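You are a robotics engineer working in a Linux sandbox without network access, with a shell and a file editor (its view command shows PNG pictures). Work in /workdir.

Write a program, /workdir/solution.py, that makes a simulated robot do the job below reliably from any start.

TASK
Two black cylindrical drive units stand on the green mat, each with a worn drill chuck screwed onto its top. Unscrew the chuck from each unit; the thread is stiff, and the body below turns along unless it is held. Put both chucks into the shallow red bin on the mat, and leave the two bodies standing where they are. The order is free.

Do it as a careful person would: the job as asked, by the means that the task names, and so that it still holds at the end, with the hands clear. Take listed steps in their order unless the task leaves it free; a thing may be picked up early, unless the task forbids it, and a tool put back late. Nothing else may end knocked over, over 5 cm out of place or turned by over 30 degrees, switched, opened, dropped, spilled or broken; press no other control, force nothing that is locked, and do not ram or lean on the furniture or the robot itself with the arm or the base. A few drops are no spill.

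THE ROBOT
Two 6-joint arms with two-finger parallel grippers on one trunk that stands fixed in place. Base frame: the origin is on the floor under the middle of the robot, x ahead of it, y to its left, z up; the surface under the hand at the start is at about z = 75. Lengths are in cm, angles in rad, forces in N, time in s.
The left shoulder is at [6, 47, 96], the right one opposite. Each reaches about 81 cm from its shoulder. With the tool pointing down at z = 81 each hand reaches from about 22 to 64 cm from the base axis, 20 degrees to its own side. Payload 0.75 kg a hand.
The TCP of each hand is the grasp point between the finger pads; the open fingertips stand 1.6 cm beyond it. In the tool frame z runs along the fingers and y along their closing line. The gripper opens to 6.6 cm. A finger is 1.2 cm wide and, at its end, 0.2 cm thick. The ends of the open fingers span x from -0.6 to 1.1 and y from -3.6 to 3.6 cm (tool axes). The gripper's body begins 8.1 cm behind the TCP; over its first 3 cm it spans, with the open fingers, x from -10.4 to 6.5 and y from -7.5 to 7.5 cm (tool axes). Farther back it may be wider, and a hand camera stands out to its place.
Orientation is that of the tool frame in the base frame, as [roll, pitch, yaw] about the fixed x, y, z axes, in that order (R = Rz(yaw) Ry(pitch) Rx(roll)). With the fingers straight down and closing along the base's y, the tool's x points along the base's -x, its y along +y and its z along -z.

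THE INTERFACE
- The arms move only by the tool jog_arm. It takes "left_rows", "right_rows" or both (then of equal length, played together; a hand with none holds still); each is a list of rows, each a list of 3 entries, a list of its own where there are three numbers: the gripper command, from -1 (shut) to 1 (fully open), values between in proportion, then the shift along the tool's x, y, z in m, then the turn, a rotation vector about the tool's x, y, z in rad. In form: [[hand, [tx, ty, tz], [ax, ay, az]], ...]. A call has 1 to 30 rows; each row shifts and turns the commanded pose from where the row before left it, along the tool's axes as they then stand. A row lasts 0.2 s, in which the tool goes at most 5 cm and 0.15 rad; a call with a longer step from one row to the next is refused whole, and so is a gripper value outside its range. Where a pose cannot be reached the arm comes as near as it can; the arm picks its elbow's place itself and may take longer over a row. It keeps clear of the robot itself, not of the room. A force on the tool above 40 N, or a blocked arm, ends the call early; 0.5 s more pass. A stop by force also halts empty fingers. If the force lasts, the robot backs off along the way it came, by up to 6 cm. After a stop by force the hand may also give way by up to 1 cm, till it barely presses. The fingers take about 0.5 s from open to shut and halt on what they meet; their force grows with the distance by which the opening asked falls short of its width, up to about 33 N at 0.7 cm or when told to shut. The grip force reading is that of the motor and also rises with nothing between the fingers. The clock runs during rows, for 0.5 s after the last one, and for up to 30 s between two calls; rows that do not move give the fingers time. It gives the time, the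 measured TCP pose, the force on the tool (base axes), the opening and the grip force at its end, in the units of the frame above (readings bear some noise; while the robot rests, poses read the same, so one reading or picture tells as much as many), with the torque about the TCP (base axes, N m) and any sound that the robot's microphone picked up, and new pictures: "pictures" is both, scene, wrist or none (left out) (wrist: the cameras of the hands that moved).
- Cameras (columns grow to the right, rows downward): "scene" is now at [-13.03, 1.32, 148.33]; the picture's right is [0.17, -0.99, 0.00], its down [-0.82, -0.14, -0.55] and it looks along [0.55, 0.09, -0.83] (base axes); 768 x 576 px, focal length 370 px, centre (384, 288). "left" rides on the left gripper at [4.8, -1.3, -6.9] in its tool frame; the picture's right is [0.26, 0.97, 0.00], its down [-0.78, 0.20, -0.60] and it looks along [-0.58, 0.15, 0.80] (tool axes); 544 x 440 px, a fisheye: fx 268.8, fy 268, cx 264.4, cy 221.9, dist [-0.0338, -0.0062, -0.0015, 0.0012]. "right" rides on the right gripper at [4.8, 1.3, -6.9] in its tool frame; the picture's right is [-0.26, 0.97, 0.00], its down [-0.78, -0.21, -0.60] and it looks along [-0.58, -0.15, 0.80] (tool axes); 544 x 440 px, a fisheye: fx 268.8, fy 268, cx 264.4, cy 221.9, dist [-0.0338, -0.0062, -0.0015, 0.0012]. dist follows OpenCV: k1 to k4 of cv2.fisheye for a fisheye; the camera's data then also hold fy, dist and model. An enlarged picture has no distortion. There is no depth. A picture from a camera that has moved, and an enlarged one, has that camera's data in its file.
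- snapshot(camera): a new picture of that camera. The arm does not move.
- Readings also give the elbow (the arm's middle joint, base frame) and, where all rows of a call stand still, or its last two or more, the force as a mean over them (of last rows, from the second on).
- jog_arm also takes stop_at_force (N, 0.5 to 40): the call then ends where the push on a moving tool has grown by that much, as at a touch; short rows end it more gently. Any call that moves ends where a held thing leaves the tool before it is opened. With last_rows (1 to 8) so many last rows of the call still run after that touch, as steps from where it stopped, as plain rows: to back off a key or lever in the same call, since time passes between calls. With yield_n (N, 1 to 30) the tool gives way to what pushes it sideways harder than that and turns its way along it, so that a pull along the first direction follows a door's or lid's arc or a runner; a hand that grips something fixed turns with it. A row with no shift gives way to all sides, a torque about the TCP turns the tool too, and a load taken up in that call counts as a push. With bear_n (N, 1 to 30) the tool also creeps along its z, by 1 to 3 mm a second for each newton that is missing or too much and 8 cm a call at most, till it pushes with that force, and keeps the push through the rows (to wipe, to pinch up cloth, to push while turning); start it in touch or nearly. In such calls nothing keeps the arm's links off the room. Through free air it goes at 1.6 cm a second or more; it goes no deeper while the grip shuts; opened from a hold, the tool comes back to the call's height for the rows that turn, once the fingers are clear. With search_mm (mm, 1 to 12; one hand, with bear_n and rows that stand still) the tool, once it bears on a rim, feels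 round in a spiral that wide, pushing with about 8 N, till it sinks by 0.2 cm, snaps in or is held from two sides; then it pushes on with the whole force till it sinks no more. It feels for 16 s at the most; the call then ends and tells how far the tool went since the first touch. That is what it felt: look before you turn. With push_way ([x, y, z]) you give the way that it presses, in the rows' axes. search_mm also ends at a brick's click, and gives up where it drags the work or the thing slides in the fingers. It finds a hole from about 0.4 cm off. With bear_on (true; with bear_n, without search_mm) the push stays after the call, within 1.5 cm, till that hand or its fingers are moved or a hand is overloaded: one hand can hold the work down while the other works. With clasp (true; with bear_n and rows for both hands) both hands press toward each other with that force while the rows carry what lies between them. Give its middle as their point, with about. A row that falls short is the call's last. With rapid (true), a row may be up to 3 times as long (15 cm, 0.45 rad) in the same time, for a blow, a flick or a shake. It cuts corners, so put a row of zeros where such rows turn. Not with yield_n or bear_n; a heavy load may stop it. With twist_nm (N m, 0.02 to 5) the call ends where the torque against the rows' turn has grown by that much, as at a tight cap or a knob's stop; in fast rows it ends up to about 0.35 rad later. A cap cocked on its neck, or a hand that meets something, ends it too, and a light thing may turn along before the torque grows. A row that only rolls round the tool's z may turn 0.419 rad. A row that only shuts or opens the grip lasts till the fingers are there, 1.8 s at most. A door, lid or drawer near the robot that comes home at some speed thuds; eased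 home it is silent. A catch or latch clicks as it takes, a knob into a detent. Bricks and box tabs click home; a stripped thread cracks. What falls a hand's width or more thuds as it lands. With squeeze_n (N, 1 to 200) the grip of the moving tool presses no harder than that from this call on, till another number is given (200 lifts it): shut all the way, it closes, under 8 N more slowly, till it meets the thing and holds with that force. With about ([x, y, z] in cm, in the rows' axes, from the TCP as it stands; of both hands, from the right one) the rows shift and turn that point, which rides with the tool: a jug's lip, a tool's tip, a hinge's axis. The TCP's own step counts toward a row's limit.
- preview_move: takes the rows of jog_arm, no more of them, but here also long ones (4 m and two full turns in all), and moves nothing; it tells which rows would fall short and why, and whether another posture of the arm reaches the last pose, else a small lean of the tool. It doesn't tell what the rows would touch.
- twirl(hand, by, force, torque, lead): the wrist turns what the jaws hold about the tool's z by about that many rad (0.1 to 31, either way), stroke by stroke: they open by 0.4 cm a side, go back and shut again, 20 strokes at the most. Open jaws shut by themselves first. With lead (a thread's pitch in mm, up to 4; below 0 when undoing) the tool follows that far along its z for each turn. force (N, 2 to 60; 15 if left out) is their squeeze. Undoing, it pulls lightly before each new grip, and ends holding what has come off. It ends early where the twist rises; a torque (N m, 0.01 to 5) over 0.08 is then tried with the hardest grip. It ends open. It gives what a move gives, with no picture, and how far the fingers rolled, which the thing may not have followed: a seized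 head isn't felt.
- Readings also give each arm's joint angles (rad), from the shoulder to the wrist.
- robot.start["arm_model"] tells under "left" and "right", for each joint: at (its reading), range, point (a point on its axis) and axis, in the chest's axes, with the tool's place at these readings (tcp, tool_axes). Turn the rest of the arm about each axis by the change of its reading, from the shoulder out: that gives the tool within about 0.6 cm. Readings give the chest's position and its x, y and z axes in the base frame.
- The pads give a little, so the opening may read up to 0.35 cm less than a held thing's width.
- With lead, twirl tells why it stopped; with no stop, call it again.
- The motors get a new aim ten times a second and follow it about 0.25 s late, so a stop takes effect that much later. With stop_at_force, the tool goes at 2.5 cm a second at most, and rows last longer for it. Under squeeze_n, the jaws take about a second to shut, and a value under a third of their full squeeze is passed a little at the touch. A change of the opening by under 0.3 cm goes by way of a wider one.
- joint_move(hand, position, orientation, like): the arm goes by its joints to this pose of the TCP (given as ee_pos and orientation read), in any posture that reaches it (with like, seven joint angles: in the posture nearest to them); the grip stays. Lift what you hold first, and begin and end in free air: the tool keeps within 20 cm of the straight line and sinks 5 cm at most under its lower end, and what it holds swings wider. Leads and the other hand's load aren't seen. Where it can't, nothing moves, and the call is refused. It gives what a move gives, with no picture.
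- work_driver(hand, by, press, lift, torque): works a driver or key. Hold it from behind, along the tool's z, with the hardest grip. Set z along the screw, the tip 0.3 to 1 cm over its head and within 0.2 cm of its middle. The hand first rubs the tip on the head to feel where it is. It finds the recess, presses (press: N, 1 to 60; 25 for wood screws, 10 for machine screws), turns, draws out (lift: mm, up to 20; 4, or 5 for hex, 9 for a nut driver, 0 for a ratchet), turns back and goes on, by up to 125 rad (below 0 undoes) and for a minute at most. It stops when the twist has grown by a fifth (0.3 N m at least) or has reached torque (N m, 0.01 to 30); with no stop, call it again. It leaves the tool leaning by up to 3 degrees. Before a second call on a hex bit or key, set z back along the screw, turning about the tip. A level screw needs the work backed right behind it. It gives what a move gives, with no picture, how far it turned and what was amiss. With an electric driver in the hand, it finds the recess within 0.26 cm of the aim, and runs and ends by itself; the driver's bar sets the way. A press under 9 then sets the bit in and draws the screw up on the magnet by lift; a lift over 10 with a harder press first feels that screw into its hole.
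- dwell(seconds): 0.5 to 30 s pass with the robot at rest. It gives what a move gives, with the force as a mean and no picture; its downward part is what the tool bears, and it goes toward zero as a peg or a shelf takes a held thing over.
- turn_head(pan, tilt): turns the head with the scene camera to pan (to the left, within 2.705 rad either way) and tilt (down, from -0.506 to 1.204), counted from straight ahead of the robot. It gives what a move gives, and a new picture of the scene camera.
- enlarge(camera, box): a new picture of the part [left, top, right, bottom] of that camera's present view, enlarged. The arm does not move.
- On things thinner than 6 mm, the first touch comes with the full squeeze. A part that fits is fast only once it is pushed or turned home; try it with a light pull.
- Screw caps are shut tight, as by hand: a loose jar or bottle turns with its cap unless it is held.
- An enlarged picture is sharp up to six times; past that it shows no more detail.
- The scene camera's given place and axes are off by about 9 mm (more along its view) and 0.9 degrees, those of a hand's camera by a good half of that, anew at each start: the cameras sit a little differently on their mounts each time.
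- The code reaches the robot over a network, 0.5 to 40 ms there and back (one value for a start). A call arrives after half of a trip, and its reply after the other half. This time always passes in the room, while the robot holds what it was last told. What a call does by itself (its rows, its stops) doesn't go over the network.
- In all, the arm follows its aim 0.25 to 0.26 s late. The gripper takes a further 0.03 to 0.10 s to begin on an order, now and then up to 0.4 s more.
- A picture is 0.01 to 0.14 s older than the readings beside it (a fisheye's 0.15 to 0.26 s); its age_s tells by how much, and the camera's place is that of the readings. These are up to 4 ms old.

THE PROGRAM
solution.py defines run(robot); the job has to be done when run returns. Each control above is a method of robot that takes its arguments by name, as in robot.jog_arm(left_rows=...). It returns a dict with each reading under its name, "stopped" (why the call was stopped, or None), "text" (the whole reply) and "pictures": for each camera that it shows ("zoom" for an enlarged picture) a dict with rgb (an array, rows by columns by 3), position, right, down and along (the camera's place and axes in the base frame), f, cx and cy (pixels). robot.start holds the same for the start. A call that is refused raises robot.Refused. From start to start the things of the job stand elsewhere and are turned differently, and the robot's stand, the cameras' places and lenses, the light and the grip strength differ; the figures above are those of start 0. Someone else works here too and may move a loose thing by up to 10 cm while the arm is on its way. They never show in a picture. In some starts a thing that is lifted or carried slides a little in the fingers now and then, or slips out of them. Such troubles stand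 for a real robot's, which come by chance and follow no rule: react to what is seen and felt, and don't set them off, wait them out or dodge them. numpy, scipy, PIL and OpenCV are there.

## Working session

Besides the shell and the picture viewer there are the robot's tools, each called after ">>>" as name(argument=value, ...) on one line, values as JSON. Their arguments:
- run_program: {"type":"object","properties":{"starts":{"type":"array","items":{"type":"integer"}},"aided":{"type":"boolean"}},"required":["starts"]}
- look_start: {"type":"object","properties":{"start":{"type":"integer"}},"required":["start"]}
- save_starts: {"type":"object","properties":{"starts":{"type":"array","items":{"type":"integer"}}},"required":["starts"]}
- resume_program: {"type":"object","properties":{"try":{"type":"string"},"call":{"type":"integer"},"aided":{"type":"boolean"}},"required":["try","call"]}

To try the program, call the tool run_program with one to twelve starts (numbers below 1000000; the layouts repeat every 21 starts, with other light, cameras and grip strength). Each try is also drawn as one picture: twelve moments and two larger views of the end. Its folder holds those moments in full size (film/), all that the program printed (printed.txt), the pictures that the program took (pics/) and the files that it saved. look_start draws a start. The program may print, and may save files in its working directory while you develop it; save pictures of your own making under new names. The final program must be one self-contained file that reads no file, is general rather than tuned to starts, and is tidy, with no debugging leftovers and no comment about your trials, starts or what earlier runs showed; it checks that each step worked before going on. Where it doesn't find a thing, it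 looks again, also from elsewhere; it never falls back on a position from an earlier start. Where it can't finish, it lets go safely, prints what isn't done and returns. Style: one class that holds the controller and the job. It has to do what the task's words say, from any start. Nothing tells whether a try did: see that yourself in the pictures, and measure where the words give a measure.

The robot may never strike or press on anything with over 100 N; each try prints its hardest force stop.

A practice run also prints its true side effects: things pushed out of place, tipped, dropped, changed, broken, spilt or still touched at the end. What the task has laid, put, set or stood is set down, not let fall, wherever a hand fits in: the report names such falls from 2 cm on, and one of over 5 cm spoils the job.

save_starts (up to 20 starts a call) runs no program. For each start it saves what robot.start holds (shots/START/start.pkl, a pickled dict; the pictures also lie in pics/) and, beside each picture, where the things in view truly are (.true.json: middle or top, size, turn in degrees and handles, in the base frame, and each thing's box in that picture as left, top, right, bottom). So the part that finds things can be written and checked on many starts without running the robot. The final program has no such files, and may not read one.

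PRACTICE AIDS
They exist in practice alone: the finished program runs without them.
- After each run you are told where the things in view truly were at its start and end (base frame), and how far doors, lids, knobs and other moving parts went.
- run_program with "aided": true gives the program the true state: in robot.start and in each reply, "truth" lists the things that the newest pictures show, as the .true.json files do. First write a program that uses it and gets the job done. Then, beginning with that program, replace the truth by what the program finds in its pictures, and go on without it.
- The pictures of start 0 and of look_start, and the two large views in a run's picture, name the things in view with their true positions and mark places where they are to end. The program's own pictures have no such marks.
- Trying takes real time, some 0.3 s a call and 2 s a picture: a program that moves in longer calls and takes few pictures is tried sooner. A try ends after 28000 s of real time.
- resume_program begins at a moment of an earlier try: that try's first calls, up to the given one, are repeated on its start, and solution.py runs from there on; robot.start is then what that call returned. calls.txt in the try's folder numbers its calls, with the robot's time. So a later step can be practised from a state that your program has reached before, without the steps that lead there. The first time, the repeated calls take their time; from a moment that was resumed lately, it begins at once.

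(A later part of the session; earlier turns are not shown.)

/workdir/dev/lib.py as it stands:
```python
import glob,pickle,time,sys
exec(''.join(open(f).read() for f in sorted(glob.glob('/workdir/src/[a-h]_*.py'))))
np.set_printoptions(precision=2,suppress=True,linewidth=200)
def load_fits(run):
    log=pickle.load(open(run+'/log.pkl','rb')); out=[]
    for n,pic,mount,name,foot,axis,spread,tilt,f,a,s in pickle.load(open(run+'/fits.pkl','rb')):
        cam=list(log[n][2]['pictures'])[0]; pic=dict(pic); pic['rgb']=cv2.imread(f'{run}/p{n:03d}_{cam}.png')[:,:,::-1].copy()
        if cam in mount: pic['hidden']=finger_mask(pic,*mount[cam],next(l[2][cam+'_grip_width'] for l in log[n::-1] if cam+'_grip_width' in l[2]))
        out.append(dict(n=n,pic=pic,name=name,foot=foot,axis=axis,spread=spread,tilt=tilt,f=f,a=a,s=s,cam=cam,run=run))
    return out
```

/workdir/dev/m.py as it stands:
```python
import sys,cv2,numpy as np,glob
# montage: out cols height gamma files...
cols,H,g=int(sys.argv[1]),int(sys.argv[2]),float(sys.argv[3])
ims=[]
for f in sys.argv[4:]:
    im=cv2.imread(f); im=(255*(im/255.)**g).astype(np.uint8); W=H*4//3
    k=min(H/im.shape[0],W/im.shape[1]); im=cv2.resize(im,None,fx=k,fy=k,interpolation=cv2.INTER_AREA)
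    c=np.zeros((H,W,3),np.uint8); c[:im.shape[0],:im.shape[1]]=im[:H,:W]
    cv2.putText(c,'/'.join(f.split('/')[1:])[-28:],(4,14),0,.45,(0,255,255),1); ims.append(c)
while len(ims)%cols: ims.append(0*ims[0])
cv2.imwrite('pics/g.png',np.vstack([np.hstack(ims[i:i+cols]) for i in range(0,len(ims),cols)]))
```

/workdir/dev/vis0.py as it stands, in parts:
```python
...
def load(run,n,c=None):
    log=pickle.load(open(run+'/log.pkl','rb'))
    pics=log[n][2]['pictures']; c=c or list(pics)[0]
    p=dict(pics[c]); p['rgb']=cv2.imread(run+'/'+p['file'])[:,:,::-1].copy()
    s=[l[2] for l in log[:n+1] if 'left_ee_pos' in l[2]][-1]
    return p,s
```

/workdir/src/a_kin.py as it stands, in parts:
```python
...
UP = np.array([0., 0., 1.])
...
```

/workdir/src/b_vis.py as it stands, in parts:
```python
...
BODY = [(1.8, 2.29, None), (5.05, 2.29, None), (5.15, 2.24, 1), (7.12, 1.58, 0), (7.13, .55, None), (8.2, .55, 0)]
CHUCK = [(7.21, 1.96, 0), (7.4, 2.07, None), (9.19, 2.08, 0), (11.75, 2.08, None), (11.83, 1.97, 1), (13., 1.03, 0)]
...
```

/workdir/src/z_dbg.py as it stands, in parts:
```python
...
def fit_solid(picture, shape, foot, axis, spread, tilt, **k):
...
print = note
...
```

```bash
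cd /workdir; grep -E "SURVEY|SLIDE|UNSCREW|DELIVER|FETCH|TROUBLE|binfit|failed" runs/022_start6/log.txt | cut -c1-200; ls runs/022_start6 | grep -E "bin|fit.*C" | head -40; tail -30 runs/022_start6/printed.txt
```

```text
SURVEY 6 bin [35.73 -6.22] 180 contents 0 ('U', array([57.35, -0.18]), array([57.35, -0.18])) ('U', array([50.95,  8.64]), array([50.95,  8.64]))
SLIDE 6 [50.95  8.64] [44.5 10.5]
SURVEY 30 bin [35.71 -6.23] 180 contents 0 ('U', array([57.36, -0.18]), array([57.35, -0.18])) ('U', array([44.85, 10.37]), array([50.95,  8.64]))
UNSCREW 30
DELIVER 141
   binfit [-1.75 -0.24  0.22] -1.4 mismatch 0.01
SURVEY 164 bin [35.77 -6.23] 180 contents 105 ('U', array([57.36, -0.18]), array([57.35, -0.18])) ('B', array([44.81, 10.53]), array([50.95,  8.64]))
UNSCREW 164
DELIVER 347
   binfit [1.43 0.41 1.58] -21.4 mismatch 0.14
TROUBLE 350 the bin is not where it was
A step failed: the bin is not where it was
SURVEY 362 bin [35.75 -6.22] 180 contents 104 ('B', array([57.43, -0.74]), array([57.35, -0.18])) ('B', array([44.84, 10.54]), array([50.95,  8.64]))
DELIVER 362
   binfit [-1.39  0.3  -0.3 ] 1.6 mismatch 0.01
SURVEY 385 bin [35.64 -6.14] 180 contents 166 ('B', array([57.42, -0.74]), array([57.35, -0.18])) ('B', array([44.84, 10.54]), array([50.95,  8.64]))
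FETCH 385 [26.4  -1.76 75.  ] [ 0. -1.  0.]
TROUBLE 385 a fallen chuck is out of reach
A step failed: a fallen chuck is out of reach
SURVEY 394 bin [35.64 -6.16] 180 contents 166 ('B', array([57.43, -0.74]), array([57.35, -0.18])) ('B', array([44.84, 10.54]), array([50.95,  8.64]))
FETCH 394 [26.4  -1.76 75.  ] [ 0. -1.  0.]
TROUBLE 394 a fallen chuck is out of reach
A step failed: a fallen chuck is out of reach
SURVEY 403 bin [35.64 -6.16] 180 contents 166 ('B', array([57.42, -0.74]), array([57.35, -0.18])) ('B', array([44.84, 10.54]), array([50.95,  8.64]))
FETCH 403 [26.4  -1.76 75.  ] [ 0. -1.  0.]
TROUBLE 403 a fallen chuck is out of reach
A step failed: a fallen chuck is out of reach
SURVEY 412 bin [35.64 -6.16] 180 contents 166 ('B', array([57.43, -0.74]), array([57.35, -0.18])) ('B', array([44.84, 10.54]), array([50.95,  8.64]))
FETCH 412 [26.4  -1.76 75.  ] [ 0. -1.  0.]
TROUBLE 412 a fallen chuck is out of reach
A step failed: a fallen chuck is out of reach
SURVEY 435 bin [35.62 -6.1 ] 180 contents 166 ('B', array([57.43, -0.74]), array([57.35, -0.18])) ('B', array([44.84, 10.54]), array([50.95,  8.64]))
SLIDE 435 [44.84 10.54] [50.95  8.64]
SURVEY 464 bin [35.68 -6.22] 180 contents 170 ('B', array([57.42, -0.74]), array([57.35, -0.18])) ('B', array([51.  ,  8.35]), array([50.95,  8.64]))
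FETCH 464 [26.4  -1.76 75.  ] [ 0. -1.  0.]
TROUBLE 464 a fallen chuck is out of reach
A step failed: a fallen chuck is out of reach
SURVEY 487 bin [35.66 -6.16] 180 contents 169 ('B', array([57.42, -0.74]), array([57.35, -0.18])) ('B', array([51.01,  8.36]), array([50.95,  8.64]))
bin143.jpg
bin350.jpg
bin366.jpg
fit383Cb.jpg
fit384Cb.jpg
fit385Cb.jpg
fit393C.jpg
fit393Cb.jpg
fit394C.jpg
fit394Cb.jpg
fit402C.jpg
fit402Cb.jpg
fit403Cb.jpg
fit411C.jpg
fit411Cb.jpg
fit412Cb.jpg
fit420Cb.jpg
fit422Cb.jpg
fit426Cb.jpg
fit427Cb.jpg
fit463Cb.jpg
fit464Cb.jpg
fit472Cb.jpg
fit473Cb.jpg
fit478Cb.jpg
fit479Cb.jpg
fit481Cb.jpg
fit486Cb.jpg
TROUBLE 350 the bin is not where it was
TROUBLE 385 a fallen chuck is out of reach
TROUBLE 394 a fallen chuck is out of reach
TROUBLE 403 a fallen chuck is out of reach
TROUBLE 412 a fallen chuck is out of reach
TROUBLE 464 a fallen chuck is out of reach
Both chucks are in the bin, and the bodies are in their places.
end 488 t1287 cpu673
```

```bash
cd /workdir; for r in runs/02[12]_start*; do echo $r $(grep SURVEY $r/log.txt | sed -E 's/.*contents ([0-9]+).*/\1/' | uniq | tr '\n' ' '); done
```

```text
runs/021_start0 0 114 228 225 226
runs/021_start1 0 124 125 227 229 227 228
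runs/021_start10 0 110 108 109 238 239 240
runs/021_start11 0 134 264 263
runs/021_start16 0 119 117 118
runs/021_start2 0 108 109 107 224 221
runs/021_start3 0 128 258 257 258 257 258
runs/021_start4 0 143 141 267 269 267 268 269
runs/021_start6 0 101 214 213
runs/021_start7 0 111 233
runs/021_start8 0 154 152 284 286 282
runs/021_start9 0 108 208
runs/022_start12 0 177 183 170 331 328 323 325 328
runs/022_start13 0 133 132
runs/022_start14 0 127 128 243 247 244
runs/022_start15 0 116 208 207
runs/022_start17 0 133 250 251
runs/022_start18 0 107 211 212
runs/022_start19 0 111 110 251 253
runs/022_start20 0 91 90 202 201 206
runs/022_start3 0 132 134 133 261 259 260 255 258
runs/022_start5 0 125 260 258
runs/022_start6 0 105 104 166 170 169
runs/022_start7 0 124 242
```

```bash
cd /workdir; ls runs/022_start6/p38* runs/022_start6/p35[0-1]*; python3 dev/m.py 3 400 .8 runs/022_start6/bin350.jpg runs/022_start6/bin366.jpg runs/022_start6/p350_*.png runs/022_start6/p37[89]_zoom.png runs/022_start6/p382_zoom.png runs/022_start6/fit385Cb.jpg 2>&1 | tail -1
```

```text
runs/022_start6/p350_left.png
runs/022_start6/p351_scene.png
runs/022_start6/p380_zoom.png
runs/022_start6/p381_scene.png
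runs/022_start6/p382_zoom.png
runs/022_start6/p383_zoom.png
runs/022_start6/p384_zoom.png
runs/022_start6/p385_zoom.png
runs/022_start6/p386_scene.png
runs/022_start6/p387_scene.png
runs/022_start6/p388_zoom.png
runs/022_start6/p389_zoom.png
```

```bash
cd /workdir; python3 dev/m.py 3 400 .8 runs/022_start6/bin350.jpg runs/022_start6/bin366.jpg runs/022_start6/p350_left.png runs/022_start6/p382_zoom.png runs/022_start6/p385_zoom.png runs/022_start6/fit385Cb.jpg 2>&1 | tail -1
```

```text
(no output)
```

View /workdir/pics/g.png

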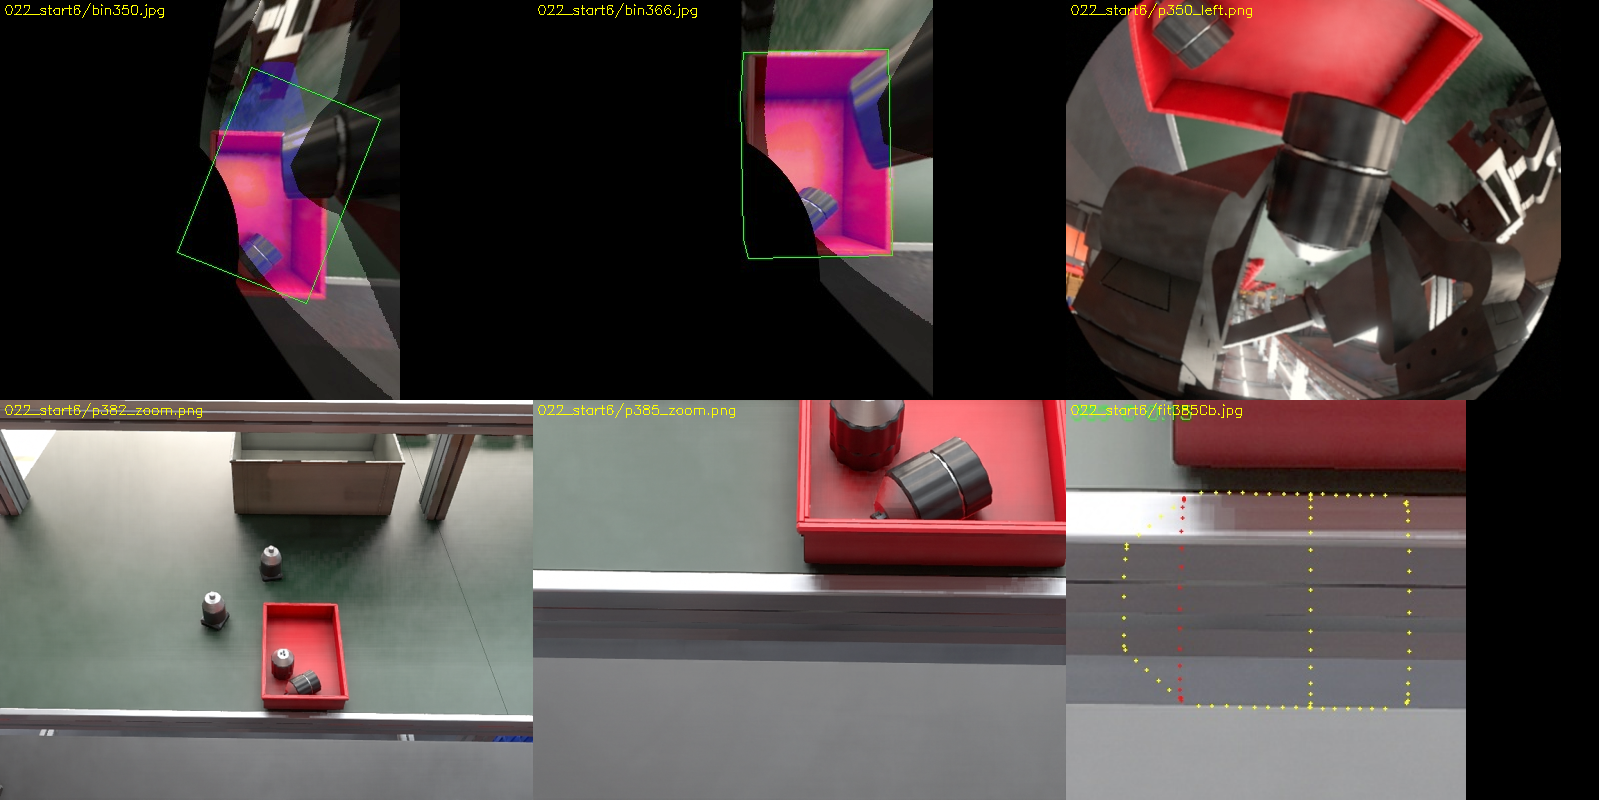

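```bash
cd /workdir; grep -v glide runs/022_start13/log.txt | grep -E "SURVEY|SLIDE|UNSCREW|DELIVER|fit 22[0-9]|fit 23[0-9]" | cut -c1-170 | head -50; ls runs/022_start13/p22[0-9]*; python3 dev/m.py 3 400 .8 runs/022_start13/p223_zoom.png runs/022_start13/p224_zoom.png runs/022_start13/p225_zoom.png runs/022_start13/fit224*.jpg runs/022_start13/fit225*.jpg
```

```text
SURVEY 6 bin [ 37.09 -15.74] 115 contents 0 ('U', array([56.62, -6.3 ]), array([56.62, -6.3 ])) ('U', array([ 58.64, -29.15]), array([ 58.64, -29.15]))
SLIDE 6 [56.62 -6.3 ] [52. -3.]
SURVEY 29 bin [ 37.03 -15.78] 115 contents 0 ('U', array([52.34, -2.54]), array([56.62, -6.3 ])) ('U', array([ 58.64, -29.15]), array([ 58.64, -29.15]))
UNSCREW 29
DELIVER 146
SURVEY 170 bin [ 37.14 -15.81] 115 contents 133 ('B', array([52.65, -1.69]), array([56.62, -6.3 ])) ('U', array([ 58.64, -29.15]), array([ 58.64, -29.15]))
SLIDE 170 [52.65 -1.69] [61. -6.]
SURVEY 198 bin [ 37.18 -15.8 ] 115 contents 132 ('B', array([61.11, -5.35]), array([56.62, -6.3 ])) ('U', array([ 58.64, -29.15]), array([ 58.64, -29.15]))
SLIDE 198 [ 58.64 -29.15] [52. -6.]
   fit 224 U foot [58.22 -8.96 75.  ] moved [-2.89 -3.61 -0.  ] tilt [-0.  0.] score -0.01
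   fit 224 B foot [61.12 -5.34 75.01] moved [0.01 0.01 0.  ] tilt [-0. -0.] score 0.17
   fit 225 U foot [51.74 -4.62 75.01] moved [0.01 0.94 0.  ] tilt [0. 0.] score 0.38
   fit 225 B foot [51.63 -4.62 75.01] moved [-0.1   0.94  0.  ] tilt [-0.  0.] score 0.28
   fit 226 U foot [59.86 -9.68 75.  ] moved [-1.39 -4.38 -0.  ] tilt [-0.  0.] score -0.03
   fit 226 B foot [61.13 -5.34 75.  ] moved [-0.12 -0.04  0.  ] tilt [-0. -0.] score 0.17
   fit 227 U foot [33.28 -5.32 75.  ] moved [-4.03  0.52 -0.  ] tilt [-0.  0.] score 0.06
   fit 227 B foot [37.14 -5.81 75.  ] moved [-0.16  0.03 -0.  ] tilt [0. 0.] score 0.13
   fit 228 U foot [ 62.81 -20.76  75.  ] moved [ 1.66 -0.99  0.  ] tilt [ 0. -0.] score 0.02
   fit 228 B foot [ 61.81 -20.47  75.  ] moved [ 0.66 -0.71  0.  ] tilt [ 0. -0.] score 0.03
   fit 229 U foot [62.99 -9.87 75.  ] moved [ 1.32 -4.77  0.  ] tilt [-0.  0.] score -0.04
   fit 229 B foot [61.1  -5.35 75.  ] moved [-0.57 -0.24  0.  ] tilt [-0. -0.] score 0.15
   fit 232 U foot [59.08 -9.41 75.01] moved [-2.04 -4.06 -0.  ] tilt [-0.  0.] score 0.01
   fit 232 B foot [61.83 -6.   75.01] moved [ 0.72 -0.65  0.  ] tilt [-0. -0.] score 0.22
   fit 233 U foot [52.43 -5.3  75.01] moved [0.69 0.26 0.  ] tilt [ 0. -0.] score 0.32
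   fit 233 B foot [52.3  -5.3  75.01] moved [0.56 0.26 0.  ] tilt [-0. -0.] score 0.22
   fit 234 U foot [59.05 -9.46 75.  ] moved [-2.88 -3.5  -0.  ] tilt [-0.  0.] score 0.01
   fit 234 B foot [61.85 -6.   75.  ] moved [-0.08 -0.05  0.  ] tilt [-0. -0.] score 0.19
   fit 235 U foot [37.48 -6.34 75.  ] moved [-0.4   0.02 -0.  ] tilt [0. 0.] score 0.03
   fit 235 B foot [37.59 -6.36 75.  ] moved [-0.29  0.01 -0.  ] tilt [-0.  0.] score 0.14
   fit 236 U foot [ 62.93 -10.76  75.  ] moved [-1.82 -2.59 -0.  ] tilt [0. 0.] score 0.00
   fit 236 B foot [61.86 -6.   75.  ] moved [-2.89  2.17  0.  ] tilt [-0. -0.] score 0.16
   fit 237 U foot [ 67.15 -29.12  75.  ] moved [-0.68  1.02 -0.  ] tilt [0. 0.] score 0.04
   fit 237 B foot [ 66.72 -30.29  75.  ] moved [-1.1  -0.15 -0.  ] tilt [0. 0.] score 0.03
runs/022_start13/p222_scene.png
runs/022_start13/p223_zoom.png
runs/022_start13/p224_zoom.png
runs/022_start13/p225_zoom.png
runs/022_start13/p226_zoom.png
runs/022_start13/p227_zoom.png
runs/022_start13/p228_zoom.png
runs/022_start13/p229_zoom.png
```

View /workdir/pics/g.png

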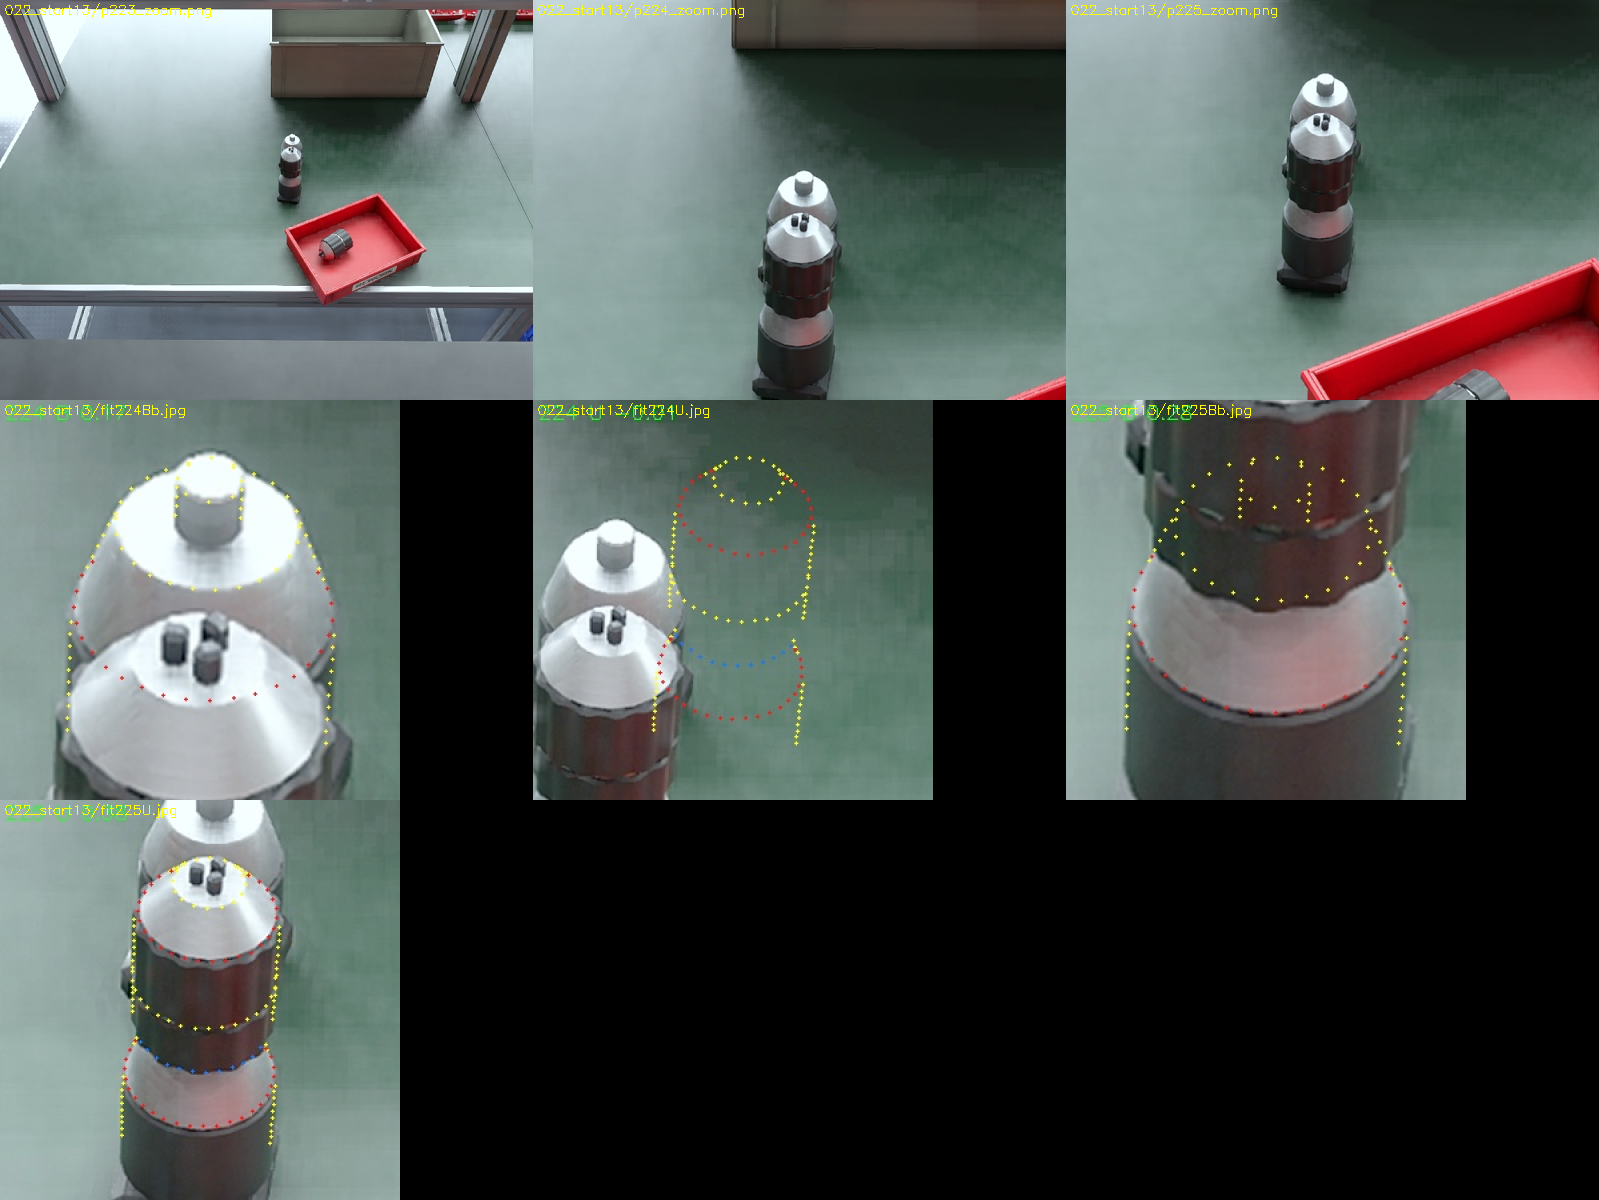

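```bash
cd /workdir; cat > dev/t_scores.py <<'E'
import pickle,glob,numpy as np
U=[];B=[];F=[]
for run in sorted(glob.glob('runs/02[12]_start*')):
    log=pickle.load(open(run+'/log.pkl','rb')); fits=pickle.load(open(run+'/fits.pkl','rb'))
    sc=[f for f in fits if 'dist' not in f[1] and f[3] in 'UB']
    for u,b in zip(sc[::2],sc[1::2]):
        n=u[0]; T=next(l[2]['truth'] for l in log[n::-1] if l[2].get('truth') and 'scene' in l[2]['pictures'])
        best=max((u,b),key=lambda f:f[10]); at=best[8]
        near=[t for t in T if np.hypot(*(np.array(t['centre'][:2])-at[:2]))<3.5 and t['centre'][2]<95 and 'bin' not in t['name']]
        names=sorted(t['name'] for t in near)
        (F if not near else U if len(near)>1 or any(t['centre'][2]>80.5 for t in near) else B).append((u[10],b[10],run,n,names))
for nm,L in (('U',U),('B',B),('F',F)):
    a=np.array([l[:2] for l in L]); print(nm,len(L),'U',np.percentile(a[:,0],[0,5,50,95,100]).round(2),'B',np.percentile(a[:,1],[0,5,50,95,100]).round(2),'U-B',np.percentile(a[:,0]-a[:,1],[0,5,50,95,100]).round(2))
print([(round(l[0],2),round(l[1],2))+l[2:] for l in sorted(B,key=lambda l:l[1]-l[0])[:4]])
print([(round(l[0],2),round(l[1],2))+l[2:] for l in sorted(U,key=lambda l:l[0])[:4]])
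E
python3 dev/t_scores.py; ls runs/020_start2 | grep -E "p1(2[5-9]|3[0-9]|6[0-9])" | tr '\n' ' '; cat runs/020_start2/calls.txt | sed -n '120,135p' | cut -c1-120
```

```text
U 229 U [0.24 0.29 0.39 0.51 0.56] B [0.05 0.16 0.26 0.33 0.35] U-B [-0.02  0.04  0.13  0.26  0.34]
B 354 U [-0.05 -0.02  0.06  0.18  0.21] B [0.14 0.16 0.33 0.55 0.59] U-B [-0.54 -0.46 -0.24 -0.14 -0.06]
F 212 U [-0.13  0.01  0.05  0.27  0.5 ] B [-0.01  0.03  0.06  0.44  0.55] U-B [-0.57 -0.36 -0.02  0.08  0.29]
[(np.float64(0.21), np.float64(0.27), 'runs/022_start6', 164, ['drive unit']), (np.float64(0.2), np.float64(0.29), 'runs/021_start6', 280, ['drive unit']), (np.float64(0.21), np.float64(0.3), 'runs/022_start6', 408, ['drive unit']), (np.float64(0.21), np.float64(0.3), 'runs/022_start6', 362, ['drive unit'])]
[(np.float64(0.24), np.float64(0.21), 'runs/021_start0', 33, ['drive unit', 'keyless chuck']), (np.float64(0.24), np.float64(0.21), 'runs/021_start0', 6, ['drive unit', 'keyless chuck']), (np.float64(0.25), np.float64(0.21), 'runs/021_start0', 167, ['drive unit', 'keyless chuck']), (np.float64(0.25), np.float64(0.21), 'runs/021_start0', 192, ['drive unit', 'keyless chuck'])]
p128_left.png p129_scene.png p136_scene.png p137_zoom.png p138_zoom.png p139_zoom.png p162_scene.png p163_zoom.png p164_zoom.png p165_zoom.png p168_right.png 120 228.9 s snapshot
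121 231.1 s jog_arm
122 232.5 s jog_arm
123 235.5 s jog_arm
124 237.3 s jog_arm
125 238.9 s jog_arm
126 240.7 s jog_arm
127 243.8 s jog_arm
128 243.9 s snapshot
129 244.6 s snapshot
130 250.1 s jog_arm
131 253.9 s joint_move
132 255.3 s jog_arm
133 256.2 s jog_arm
134 259.4 s jog_arm
135 261.2 s joint_move
```

```bash
cd /workdir; cat > dev/t_scores2.py <<'E'
exec(open('/workdir/dev/lib.py').read())
out=[]
k=int(sys.argv[1])
for run in sorted(glob.glob('runs/02[12]_start*'))[k::2]:
    log=pickle.load(open(run+'/log.pkl','rb')); fits=pickle.load(open(run+'/fits.pkl','rb'))
    sc=[f for f in fits if 'dist' not in f[1] and f[3] in 'UB']; seen=set()
    for u,b in zip(sc[::2],sc[1::2]):
        n=u[0]; T=next(l[2]['truth'] for l in log[n::-1] if l[2].get('truth') and 'scene' in l[2]['pictures'])
        best=max((u,b),key=lambda f:f[10]); at=best[8]
        near=[t for t in T if np.hypot(*(np.array(t['centre'][:2])-at[:2]))<4.5 and t['centre'][2]<95 and 'bin' not in t['name']]
        cl='F' if not near else 'U' if len(near)>1 or any(t['centre'][2]>80.5 for t in near) else 'B'
        key=(cl,*np.round(at[:2]/1.5))
        if key in seen: continue
        seen.add(key)
        pic=dict(u[1]); pic['rgb']=cv2.imread(f'{run}/p{n:03d}_zoom.png')[:,:,::-1].copy()
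        c=fit_solid(pic,CHUCK[1:],at,UP,(.1,.1,.01),.001,tries=50,seeds=2)[2]
        out.append((cl,u[10],b[10],c,run,n))
pickle.dump(out,open(f'/tmp/sc{k}.pkl','wb'))
E
(python3 dev/t_scores2.py 0 & python3 dev/t_scores2.py 1; wait); python3 - <<'E'
import pickle,numpy as np
o=sum((pickle.load(open(f'/tmp/sc{k}.pkl','rb')) for k in (0,1)),[])
for cl in 'UBF':
    L=[l for l in o if l[0]==cl]; a=np.array([l[1:4] for l in L]); print(cl,len(L),'C',np.percentile(a[:,2],[0,5,50,95,100]).round(2),'max',np.percentile(a[:,:2].max(1),[0,5,50,95,100]).round(2))
print([(round(float(max(l[1:3])),2),l[4][5:],l[5]) for l in o if l[0]=='F' and max(l[1:3])>.12])
print([(round(float(l[3]),2),l[4][5:],l[5]) for l in o if l[0]=='U' and l[3]<.25])
print([(round(float(l[3]),2),l[4][5:],l[5]) for l in o if l[0]=='B' and l[3]>.06])
E
```

```text
U 98 C [0.21 0.29 0.42 0.52 0.59] max [0.24 0.27 0.42 0.51 0.56]
B 103 C [-0.6  -0.55 -0.32 -0.2  -0.08] max [0.17 0.29 0.45 0.57 0.59]
F 49 C [-0.57 -0.15  0.02  0.21  0.39] max [0.03 0.03 0.06 0.15 0.41]
[(0.21, '021_start6', 279), (0.41, '022_start12', 378), (0.13, '022_start13', 227), (0.16, '022_start13', 518)]
[(0.21, '021_start0', 6), (0.23, '021_start0', 249)]
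[]
```

```bash
cd /workdir; python3 dev/m.py 4 300 .8 runs/021_start6/fit279*.jpg runs/021_start6/p279_zoom.png runs/021_start0/fit006*.jpg runs/021_start0/p006_zoom.png runs/020_start2/p137_zoom.png runs/020_start2/p163_zoom.png; grep -E "fit 279|fit 280|fit 281" runs/021_start6/log.txt
```

```text
   fit 279 U foot [40.5  11.62 74.99] moved [-1.4   4.13 -0.  ] tilt [-0. -0.] score 0.21
   fit 279 B foot [45.13 12.62 74.99] moved [ 3.23  5.13 -0.  ] tilt [ 0. -0.] score 0.20
   fit 280 U foot [40.48 11.62 75.  ] moved [-4.66 -1.04 -0.  ] tilt [-0. -0.] score 0.20
   fit 280 B foot [45.12 12.62 75.  ] moved [-0.02 -0.04 -0.  ] tilt [ 0. -0.] score 0.29
```

View /workdir/pics/g.png

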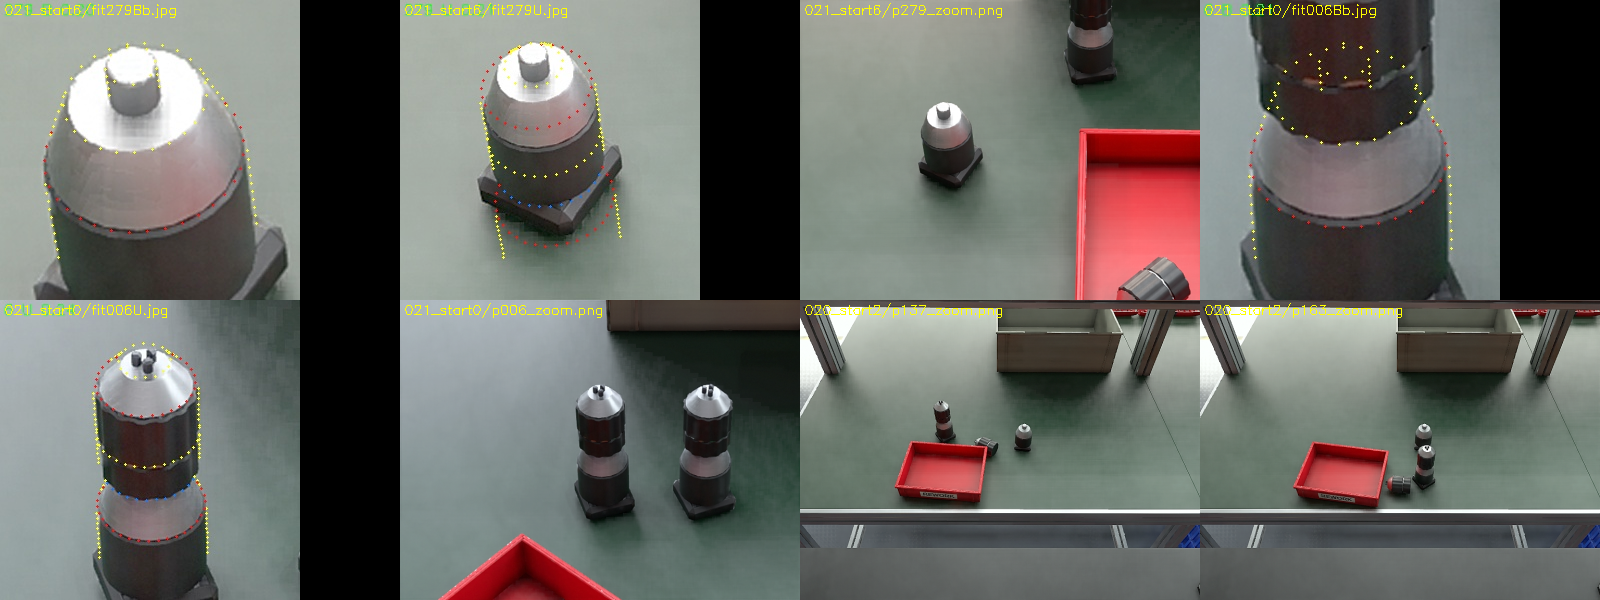

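```bash
cd /workdir; cat > dev/t_scores2.py <<'E'
exec(open('/workdir/dev/lib.py').read())
out=[]
k=int(sys.argv[1])
for run in sorted(glob.glob('runs/02[12]_start*'))[k::2]:
    log=pickle.load(open(run+'/log.pkl','rb')); fits=pickle.load(open(run+'/fits.pkl','rb'))
    sc=[f for f in fits if 'dist' not in f[1] and f[3] in 'UB']; seen=set()
    for u,b in zip(sc[::2],sc[1::2]):
        n=u[0]; T=next(l[2]['truth'] for l in log[n::-1] if l[2].get('truth') and 'scene' in l[2]['pictures'])
        at=u[8]
        near=[t for t in T if np.hypot(*(np.array(t['centre'][:2])-at[:2]))<3.5 and t['centre'][2]<95 and 'bin' not in t['name']]
        cl='U' if any(t['centre'][2]>80.5 for t in near) else 'F'
        key=(cl,*np.round(at[:2]/1.5))
        if key in seen or u[10]<.08: continue
        seen.add(key)
        pic=dict(u[1]); pic['rgb']=cv2.imread(f'{run}/p{n:03d}_zoom.png')[:,:,::-1].copy()
        c,l=(fit_solid(pic,h,at,UP,(.1,.1,.01),.001,tries=50,seeds=2)[2] for h in (CHUCK[1:],BODY[:3]+[(7.12,1.58,None)]))
        out.append((cl,u[10],b[10],c,l,run,n))
pickle.dump(out,open(f'/tmp/sc{k}.pkl','wb'))
E
(python3 dev/t_scores2.py 0 & python3 dev/t_scores2.py 1; wait); python3 - <<'E'
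import pickle,numpy as np
o=sum((pickle.load(open(f'/tmp/sc{k}.pkl','rb')) for k in (0,1)),[])
for cl in 'UF':
    L=[l for l in o if l[0]==cl]; a=np.array([l[1:5] for l in L]); print(cl,len(L),'C',np.percentile(a[:,2],[0,5,50,95,100]).round(2),'low',np.percentile(a[:,3],[0,5,50,95,100]).round(2),'min',np.percentile(a[:,2:].min(1),[0,5,50,95,100]).round(2))
print([(np.round(l[1:5],2),l[5][5:],l[6]) for l in o if l[0]=='U' and min(l[3:5])<.25])
print([(np.round(l[1:5],2),l[5][5:],l[6]) for l in o if l[0]=='F' and min(l[3:5])>.0])
E
```

```text
U 90 C [0.21 0.29 0.42 0.53 0.59] low [0.28 0.32 0.44 0.53 0.58] min [0.21 0.29 0.4  0.48 0.51]
F 103 C [-0.15  0.13  0.28  0.39  0.5 ] low [-0.14 -0.1  -0.01  0.42  0.64] min [-0.15 -0.11 -0.01  0.31  0.46]
[(array([0.24, 0.21, 0.21, 0.28]), '021_start0', 6), (array([0.29, 0.13, 0.23, 0.34]), '021_start0', 249)]
[(array([0.1 , 0.35, 0.15, 0.08]), '021_start0', 390), (array([0.09, 0.29, 0.21, 0.16]), '021_start0', 417), (array([0.09, 0.43, 0.17, 0.15]), '021_start10', 711), (array([0.09, 0.49, 0.22, 0.14]), '021_start16', 220), (array([0.21, 0.2 , 0.39, 0.  ]), '021_start6', 279), (array([0.15, 0.5 , 0.29, 0.02]), '021_start8', 207), (array([0.08, 0.46, 0.11, 0.12]), '021_start8', 498), (array([0.27, 0.2 , 0.36, 0.33]), '022_start12', 5), (array([0.26, 0.2 , 0.35, 0.34]), '022_start12', 6), (array([0.11, 0.46, 0.19, 0.07]), '022_start12', 167), (array([0.14, 0.43, 0.24, 0.09]), '022_start12', 193), (array([0.26, 0.2 , 0.3 , 0.33]), '022_start12', 218), (array([0.1 , 0.43, 0.23, 0.05]), '022_start12', 352), (array([0.11, 0.41, 0.17, 0.19]), '022_start12', 378), (array([0.09, 0.39, 0.18, 0.18]), '022_start12', 400), (array([0.5 , 0.29, 0.48, 0.43]), '022_start19', 5), (array([0.48, 0.23, 0.45, 0.48]), '022_start19', 6), (array([0.5 ,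 0.21, 0.5 , 0.46]), '022_start19', 219), (array([0.09, 0.55, 0.15, 0.15]), '022_start19', 220), (array([0.13, 0.38, 0.28, 0.  ]), '022_start3', 474), (array([0.11, 0.43, 0.18, 0.16]), '022_start3', 528), (array([0.16, 0.57, 0.31, 0.05]), '021_start1', 182), (array([0.08, 0.51, 0.12, 0.08]), '021_start1', 370), (array([0.08, 0.59, 0.15, 0.05]), '021_start11', 462), (array([0.13, 0.45, 0.24, 0.09]), '021_start2', 226), (array([0.1 , 0.43, 0.15, 0.08]), '021_start2', 411), (array([0.3 , 0.21, 0.32, 0.36]), '021_start4', 6), (array([0.09, 0.48, 0.17, 0.03]), '021_start4', 180), (array([0.1 , 0.48, 0.17, 0.  ]), '021_start4', 387), (array([0.11, 0.55, 0.17, 0.01]), '021_start4', 388), (array([0.13, 0.46, 0.18, 0.19]), '021_start4', 419), (array([0.1 , 0.47, 0.18, 0.07]), '021_start4', 467), (array([0.15, 0.47, 0.18, 0.05]), '021_start9', 356), (array([0.13, 0.51, 0.23, 0.14]), '021_start9', 357), (array([0.11, 0.1 , 0.17, 0.16]), '022_start13', 479), (array([0.11, 0.12, 0.17, 0.14]), '022_start13', 579), (array([0.1 , 0.31, 0.18, 0.08]), '022_start18', 435), (array([0.17, 0.29, 0.34, 0.06]), '022_start18', 458), (array([0.11, 0.36, 0.21, 0.04]), '022_start20', 135), (array([0.09, 0.29, 0.15, 0.06]), '022_start20', 324), (array([0.09, 0.29, 0.12, 0.07]), '022_start20', 374), (array([0.09, 0.42, 0.15, 0.12]), '022_start5', 318), (array([0.18, 0.44, 0.41, 0.01]), '022_start5', 319), (array([0.15, 0.44, 0.3 , 0.01]), '022_start7', 176)]
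```

```bash
cd /workdir; grep -n -E "DELIVER" runs/020_start2/log.txt | head -2; awk '/DELIVER/{f=1} f{print; n++} n>22{exit}' runs/020_start2/log.txt | cut -c1-230; grep -h -i -E "slip|left the|leaves|thud" runs/02[12]_start*/log.txt | cut -c1-200 | sort | uniq -c | sort -rn | head -20
```

```text
300:DELIVER 268
DELIVER 268
  glide 269 l t502 p [43.3 17.9 88.6] miss [-0.04  0.08  0.23] qmiss [ -3  -4  -2  11 -10  -8] tau [-0.2 -0.8 -1.7] q [ 0.47  1.52 -2.84 -1.13  1.59] w 3.95
   binfit [-2.3  -0.13 -0.77] -2.4 mismatch 0.05
  glide 271 l t505 p [40.9 17.7 82.2] miss [-0.13  0.04  0.1 ] qmiss [-4 -6  7  4  3 -7] tau [-0.3 -0.6 -0.5] q [ 0.53  1.66 -2.82 -0.94  1.48] w 3.95
  glide 272 l t506 p [41.1 18.  81. ] miss [ 0.17  0.23 -0.02] qmiss [ 7  0  0 -4 -2  8] tau [ 0.2 -0.8  1.1] q [ 0.55  1.67 -2.81 -0.92  1.48] w 3.95
  glide 273 l t508 p [40.9 17.4 80.1] miss [ 0.02 -0.28  0.11] qmiss [ -7   1  -4   7  -1 -13] tau [-0.2 -1.  -2.7] q [ 0.57  1.67 -2.79 -0.9   1.45] w 3.95
  glide 274 l t509 p [40.9 18.1 78.8] miss [-0.02  0.41 -0.19] qmiss [  9   1   5 -10  -2  19] tau [-0.4 -1.2 -2.6] q [ 0.6   1.68 -2.8  -0.87  1.47] w 3.95
  glide 275 l t511 p [41.3 17.8 77.9] miss [0.42 0.05 0.25] qmiss [  4  -5   1  14  10 -11] tau [-1.   0.2  1.4] q [ 0.62  1.68 -2.77 -0.83  1.43] w 3.81
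  glide 276 l t512 p [40.9 17.7 77. ] miss [-0.05 -0.03  0.21] qmiss [  2  -6   0 -13  -3   8] tau [ 0.4 -0.1 -1.4] q [ 0.63  1.68 -2.79 -0.83  1.44] w 3.81
  glide 277 l t514 p [41.3 17.6 77. ] miss [ 0.35 -0.15  1.04] qmiss [ -3 -21  -2  19 -10 -12] tau [0.2 4.6 2.9] q [ 0.64  1.68 -2.75 -0.82  1.41] w 3.81
  glide 278 l t515 p [41.3 17.5 77. ] miss [ 0.   -0.06 -0.01] qmiss [  3   0  -1 -12   2   9] tau [-0.1 -1.6 -1.9] q [ 0.64  1.68 -2.77 -0.82  1.42] w 3.81
   truth 280 d [39.9, -7.1, 78.7] -57/2 k [40.3, 18.2, 77.4] 130/90 p [40.1, 13.3, 77.2] -99/0 d [51.3, -7.4, 78.6] -96/0 k [36.9, -0.4, 77.1] 175/90
  glide 281 r t518 p [39.6 -6.1 78.8] miss [-0.02 -0.01 -0.06] qmiss [0 0 0 0 0 0] tau [-0.3 -0.4 -0.5] q [ 0.83  1.69  1.6   1.   -2.42] w 4.1
  glide 283 r t522 p [ 42.1 -20.2  95.3] miss [-0.27 -0.2   0.3 ] qmiss [ -2 -11   4  -8   9   1] tau [-0.   1.1 -1.2] q [ 0.28  1.69  0.65  1.15 -1.62] w 6.58
  glide 285 l t527 p [43.2 18.  97.6] miss [-0.12  0.13  0.27] qmiss [  2 -10   8  -3   3   4] tau [-0.1  0.7 -0.9] q [ 0.37  1.36 -2.88 -1.37  1.67] w 5.29
   fit 290 U foot [48.19 -5.97 74.99] moved [-3.68  0.42 -0.  ] tilt [-0. -0.] score 0.07
   fit 290 B foot [51.87 -6.39 74.99] moved [-0. -0. -0.] tilt [ 0. -0.] score 0.48
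   fit 291 U foot [35.34 -5.43 75.  ] moved [-4.53  0.68 -0.  ] tilt [ 0. -0.] score 0.17
   fit 291 B foot [40.36 -6.03 75.  ] moved [ 0.49  0.09 -0.  ] tilt [ 0. -0.] score 0.45
   truth 291 d [39.8, -7.0, 78.6] -57/0 k [40.3, 18.2, 77.4] 130/90 p [40.1, 13.3, 77.2] -99/0 d [51.3, -7.4, 78.6] -96/0 k [36.9, -0.4, 77.1] 175/90
SURVEY 291 bin [40.72 14.53] 80 contents 104 ('B', array([51.87, -6.39]), array([56.53, -4.45])) ('B', array([40.36, -6.03]), array([55.37, 15.76]))
SLIDE 291 [40.36 -6.03] [55.37 15.76]
REACH 291 left heading -50 pitch 58
```

```bash
cd /workdir; grep -n "" runs/020_start2/log.txt | sed -n '128,160p' | cut -c1-230; grep -h ">>" runs/02[12]_start*/log.txt | cut -d' ' -f6- | cut -c1-100 | sed -E 's/[0-9.]+/N/g' | sort | uniq -c | sort -rn | head
```

```text
128:   truth 115 d [54.6, 14.6, 78.6] -55/0 k [54.6, 14.6, 85.5] -55/0 p [40.9, 13.3, 77.2] -95/0 d [51.7, -7.7, 78.7] -97/3 k [52.0, -7.8, 85.7] -54/3
129:  glide 116 l t223 p [52.7 -7.5 85.4] miss [-0.18  0.17 -1.23] qmiss [ -2  15   7   4  -8 -17] tau [-1.6 -3.7 -0.9] q [ 0.98  1.16 -0.89 -0.4   0.76] w 3.87
130:  glide 117 l t224 p [52.9 -7.8 85.5] miss [-0.02 -0.01 -0.02] qmiss [  1  -2   3  22   2 -16] tau [ 1.   1.2 -1.4] q [ 1.    1.15 -0.84 -0.4   0.73] w 3.87
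131:  PULL False
132:  glide 119 l t229 p [53.8 -7.4 86.4] miss [ 0.11 -0.06  0.36] qmiss [  0   0  -2 -20  -4  12] tau [-0.4 -1.3  0.8] q [ 1.1   0.91  1.47 -0.68 -1.18] w 6.54
133:   fit 120 U foot [54.03 -7.28 75.25] moved [-0.04  0.08 -0.04] tilt [-2.3  0.7] score 0.33
134:  glide 121 l t231 p [53.7 -7.2 85.8] miss [ 0.06  0.03 -0.24] qmiss [ 1  5 -4  6  2 -2] tau [ 0.6  0.9 -0.7] q [ 1.1   0.91  1.51 -0.67 -1.2 ] w 6.54
135:  closed left 3.91
136:  glide 123 l t236 p [54.1 -7.3 86.3] miss [ 0.39 -0.07  0.27] qmiss [  5   6 -19  -4   4  -4] tau [ 0.4 -1.2 -0.8] q [ 1.    1.12 -0.88 -0.41  0.75] w 3.87
137:   truth 123 d [54.6, 14.6, 78.6] -55/0 k [54.6, 14.6, 85.5] -55/0 p [40.9, 13.3, 77.2] -95/0 d [51.4, -7.5, 78.7] -96/2 k [53.2, -7.4, 87.0] -2/4
138:  glide 124 l t237 p [53.7 -7.3 86.7] miss [-0.35 -0.02 -0.84] qmiss [ -4   6  11  17  -1 -10] tau [ 0.2 -1.7 -1.9] q [ 0.98  1.14 -0.9  -0.4   0.78] w 3.87
139:  glide 125 l t239 p [54.  -7.1 86. ] miss [-0.09  0.14 -0.28] qmiss [ 1 -2  8 -2  3 -6] tau [-0.8  0.6 -0.4] q [ 1.    1.13 -0.88 -0.41  0.74] w 3.87
140:  PULL False
141:  glide 127 l t244 p [54.1 -7.2 87. ] miss [0.47 0.05 1.01] qmiss [  6  -6  -9 -13  -5  28] tau [-0.  -0.3  1. ] q [ 1.09  0.9   1.49 -0.68 -1.17] w 6.58
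142:   fit 128 U foot [54.17 -6.84 75.59] moved [-0.02  0.42  0.33] tilt [-3.5  0.5] score 0.09
143:TROUBLE 128 the left hand has lost sight of its part
144:   truth 129 d [54.6, 14.6, 78.6] -55/0 k [54.6, 14.6, 85.5] -55/0 p [40.8, 13.3, 77.2] -95/0 d [51.4, -7.5, 78.6] -96/1 k [49.6, 3.1, 77.1] -30/90
145:Trying again: the left hand has lost sight of its part
146:  glide 130 l t250 p [48.5  7.8 95.3] miss [ 0.06 -0.35  0.07] qmiss [-4  4 -8  0  5 -7] tau [0.4 0.  1.5] q [ 0.52  1.29  2.62 -0.95 -2.13] w 6.58
147:  glide 132 r t255 p [51.2 -6.2 79.2] miss [ 0.02 -0.05  0.02] qmiss [0 0 0 0 0 0] tau [-0.3 -1.   0.9] q [ 1.08  1.11  1.35  1.13 -2.06] w 4.03
148:  glide 134 r t259 p [ 52.5 -20.2  95. ] miss [-0.05 -0.05 -0.04] qmiss [-2  0  3  2  3  1] tau [ 0.2 -0.2  1.6] q [ 0.61  1.16  0.62  1.36 -1.55] w 6.56
149:   fit 138 U foot [46.67 -5.85 75.  ] moved [-4.23  0.13 -0.  ] tilt [0. 0.] score 0.15
150:   fit 138 B foot [51.86 -6.39 75.  ] moved [ 0.97 -0.41 -0.  ] tilt [ 0. -0.] score 0.47
151:   fit 139 U foot [55.37 15.77 75.  ] moved [ 0. -0. -0.] tilt [ 0. -0.] score 0.39
152:   fit 139 B foot [55.4  15.81 75.  ] moved [ 0.03  0.04 -0.  ] tilt [ 0. -0.] score 0.25
153:   truth 139 d [54.6, 14.6, 78.6] -55/0 k [54.6, 14.6, 85.5] -55/0 p [40.8, 13.3, 77.2] -95/0 d [51.3, -7.4, 78.6] -96/0 k [49.6, 3.1, 77.1] -30/90
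154:SURVEY 139 bin [41.43 14.53] 84 contents 0 ('B', array([51.86, -6.39]), array([56.53, -4.45])) ('U', array([55.37, 15.77]), array([55.37, 15.76]))
155:SLIDE 139 [55.37 15.77] [40. -6.]
156:REACH 139 left heading -80 pitch 25
157:   fit 142 U foot [54.05 13.81 75.28] moved [-3.66  0.05 -0.95] tilt [-0.3  0.6] score 0.51
158:   fit 142 U foot [57.68 35.71 75.44] moved [ 0.13 -0.27  0.16] tilt [-0.3  0.5] score 0.01
159:  glide 143 l t276 p [52.7 21.7 89.8] miss [ 0.14 -0.21  0.31] qmiss [-4 -2 -4 -5 -1  1] tau [0.2 0.  0.3] q [ 0.58  1.71 -1.45  1.04  2.2 ] w 6.58
160:   fit 144 U foot [55.73 13.86 76.16] moved [1.41 0.19 0.87] tilt [-2.5  1.7] score 0.52
     45 jog_arm stopped in row N (left hand): the force on the tool passed its limit at N N (the readings a
     42 jog_arm stopped in row N (right hand): the force on the tool passed its limit at N N (the readings 
      1 jog_arm stopped in row N (right hand): the force on the tool passed its limit at N N (the readings
      1 jog_arm right hand out of reach, approached as far as the arm can: row N (row N: the arm can't take 
```

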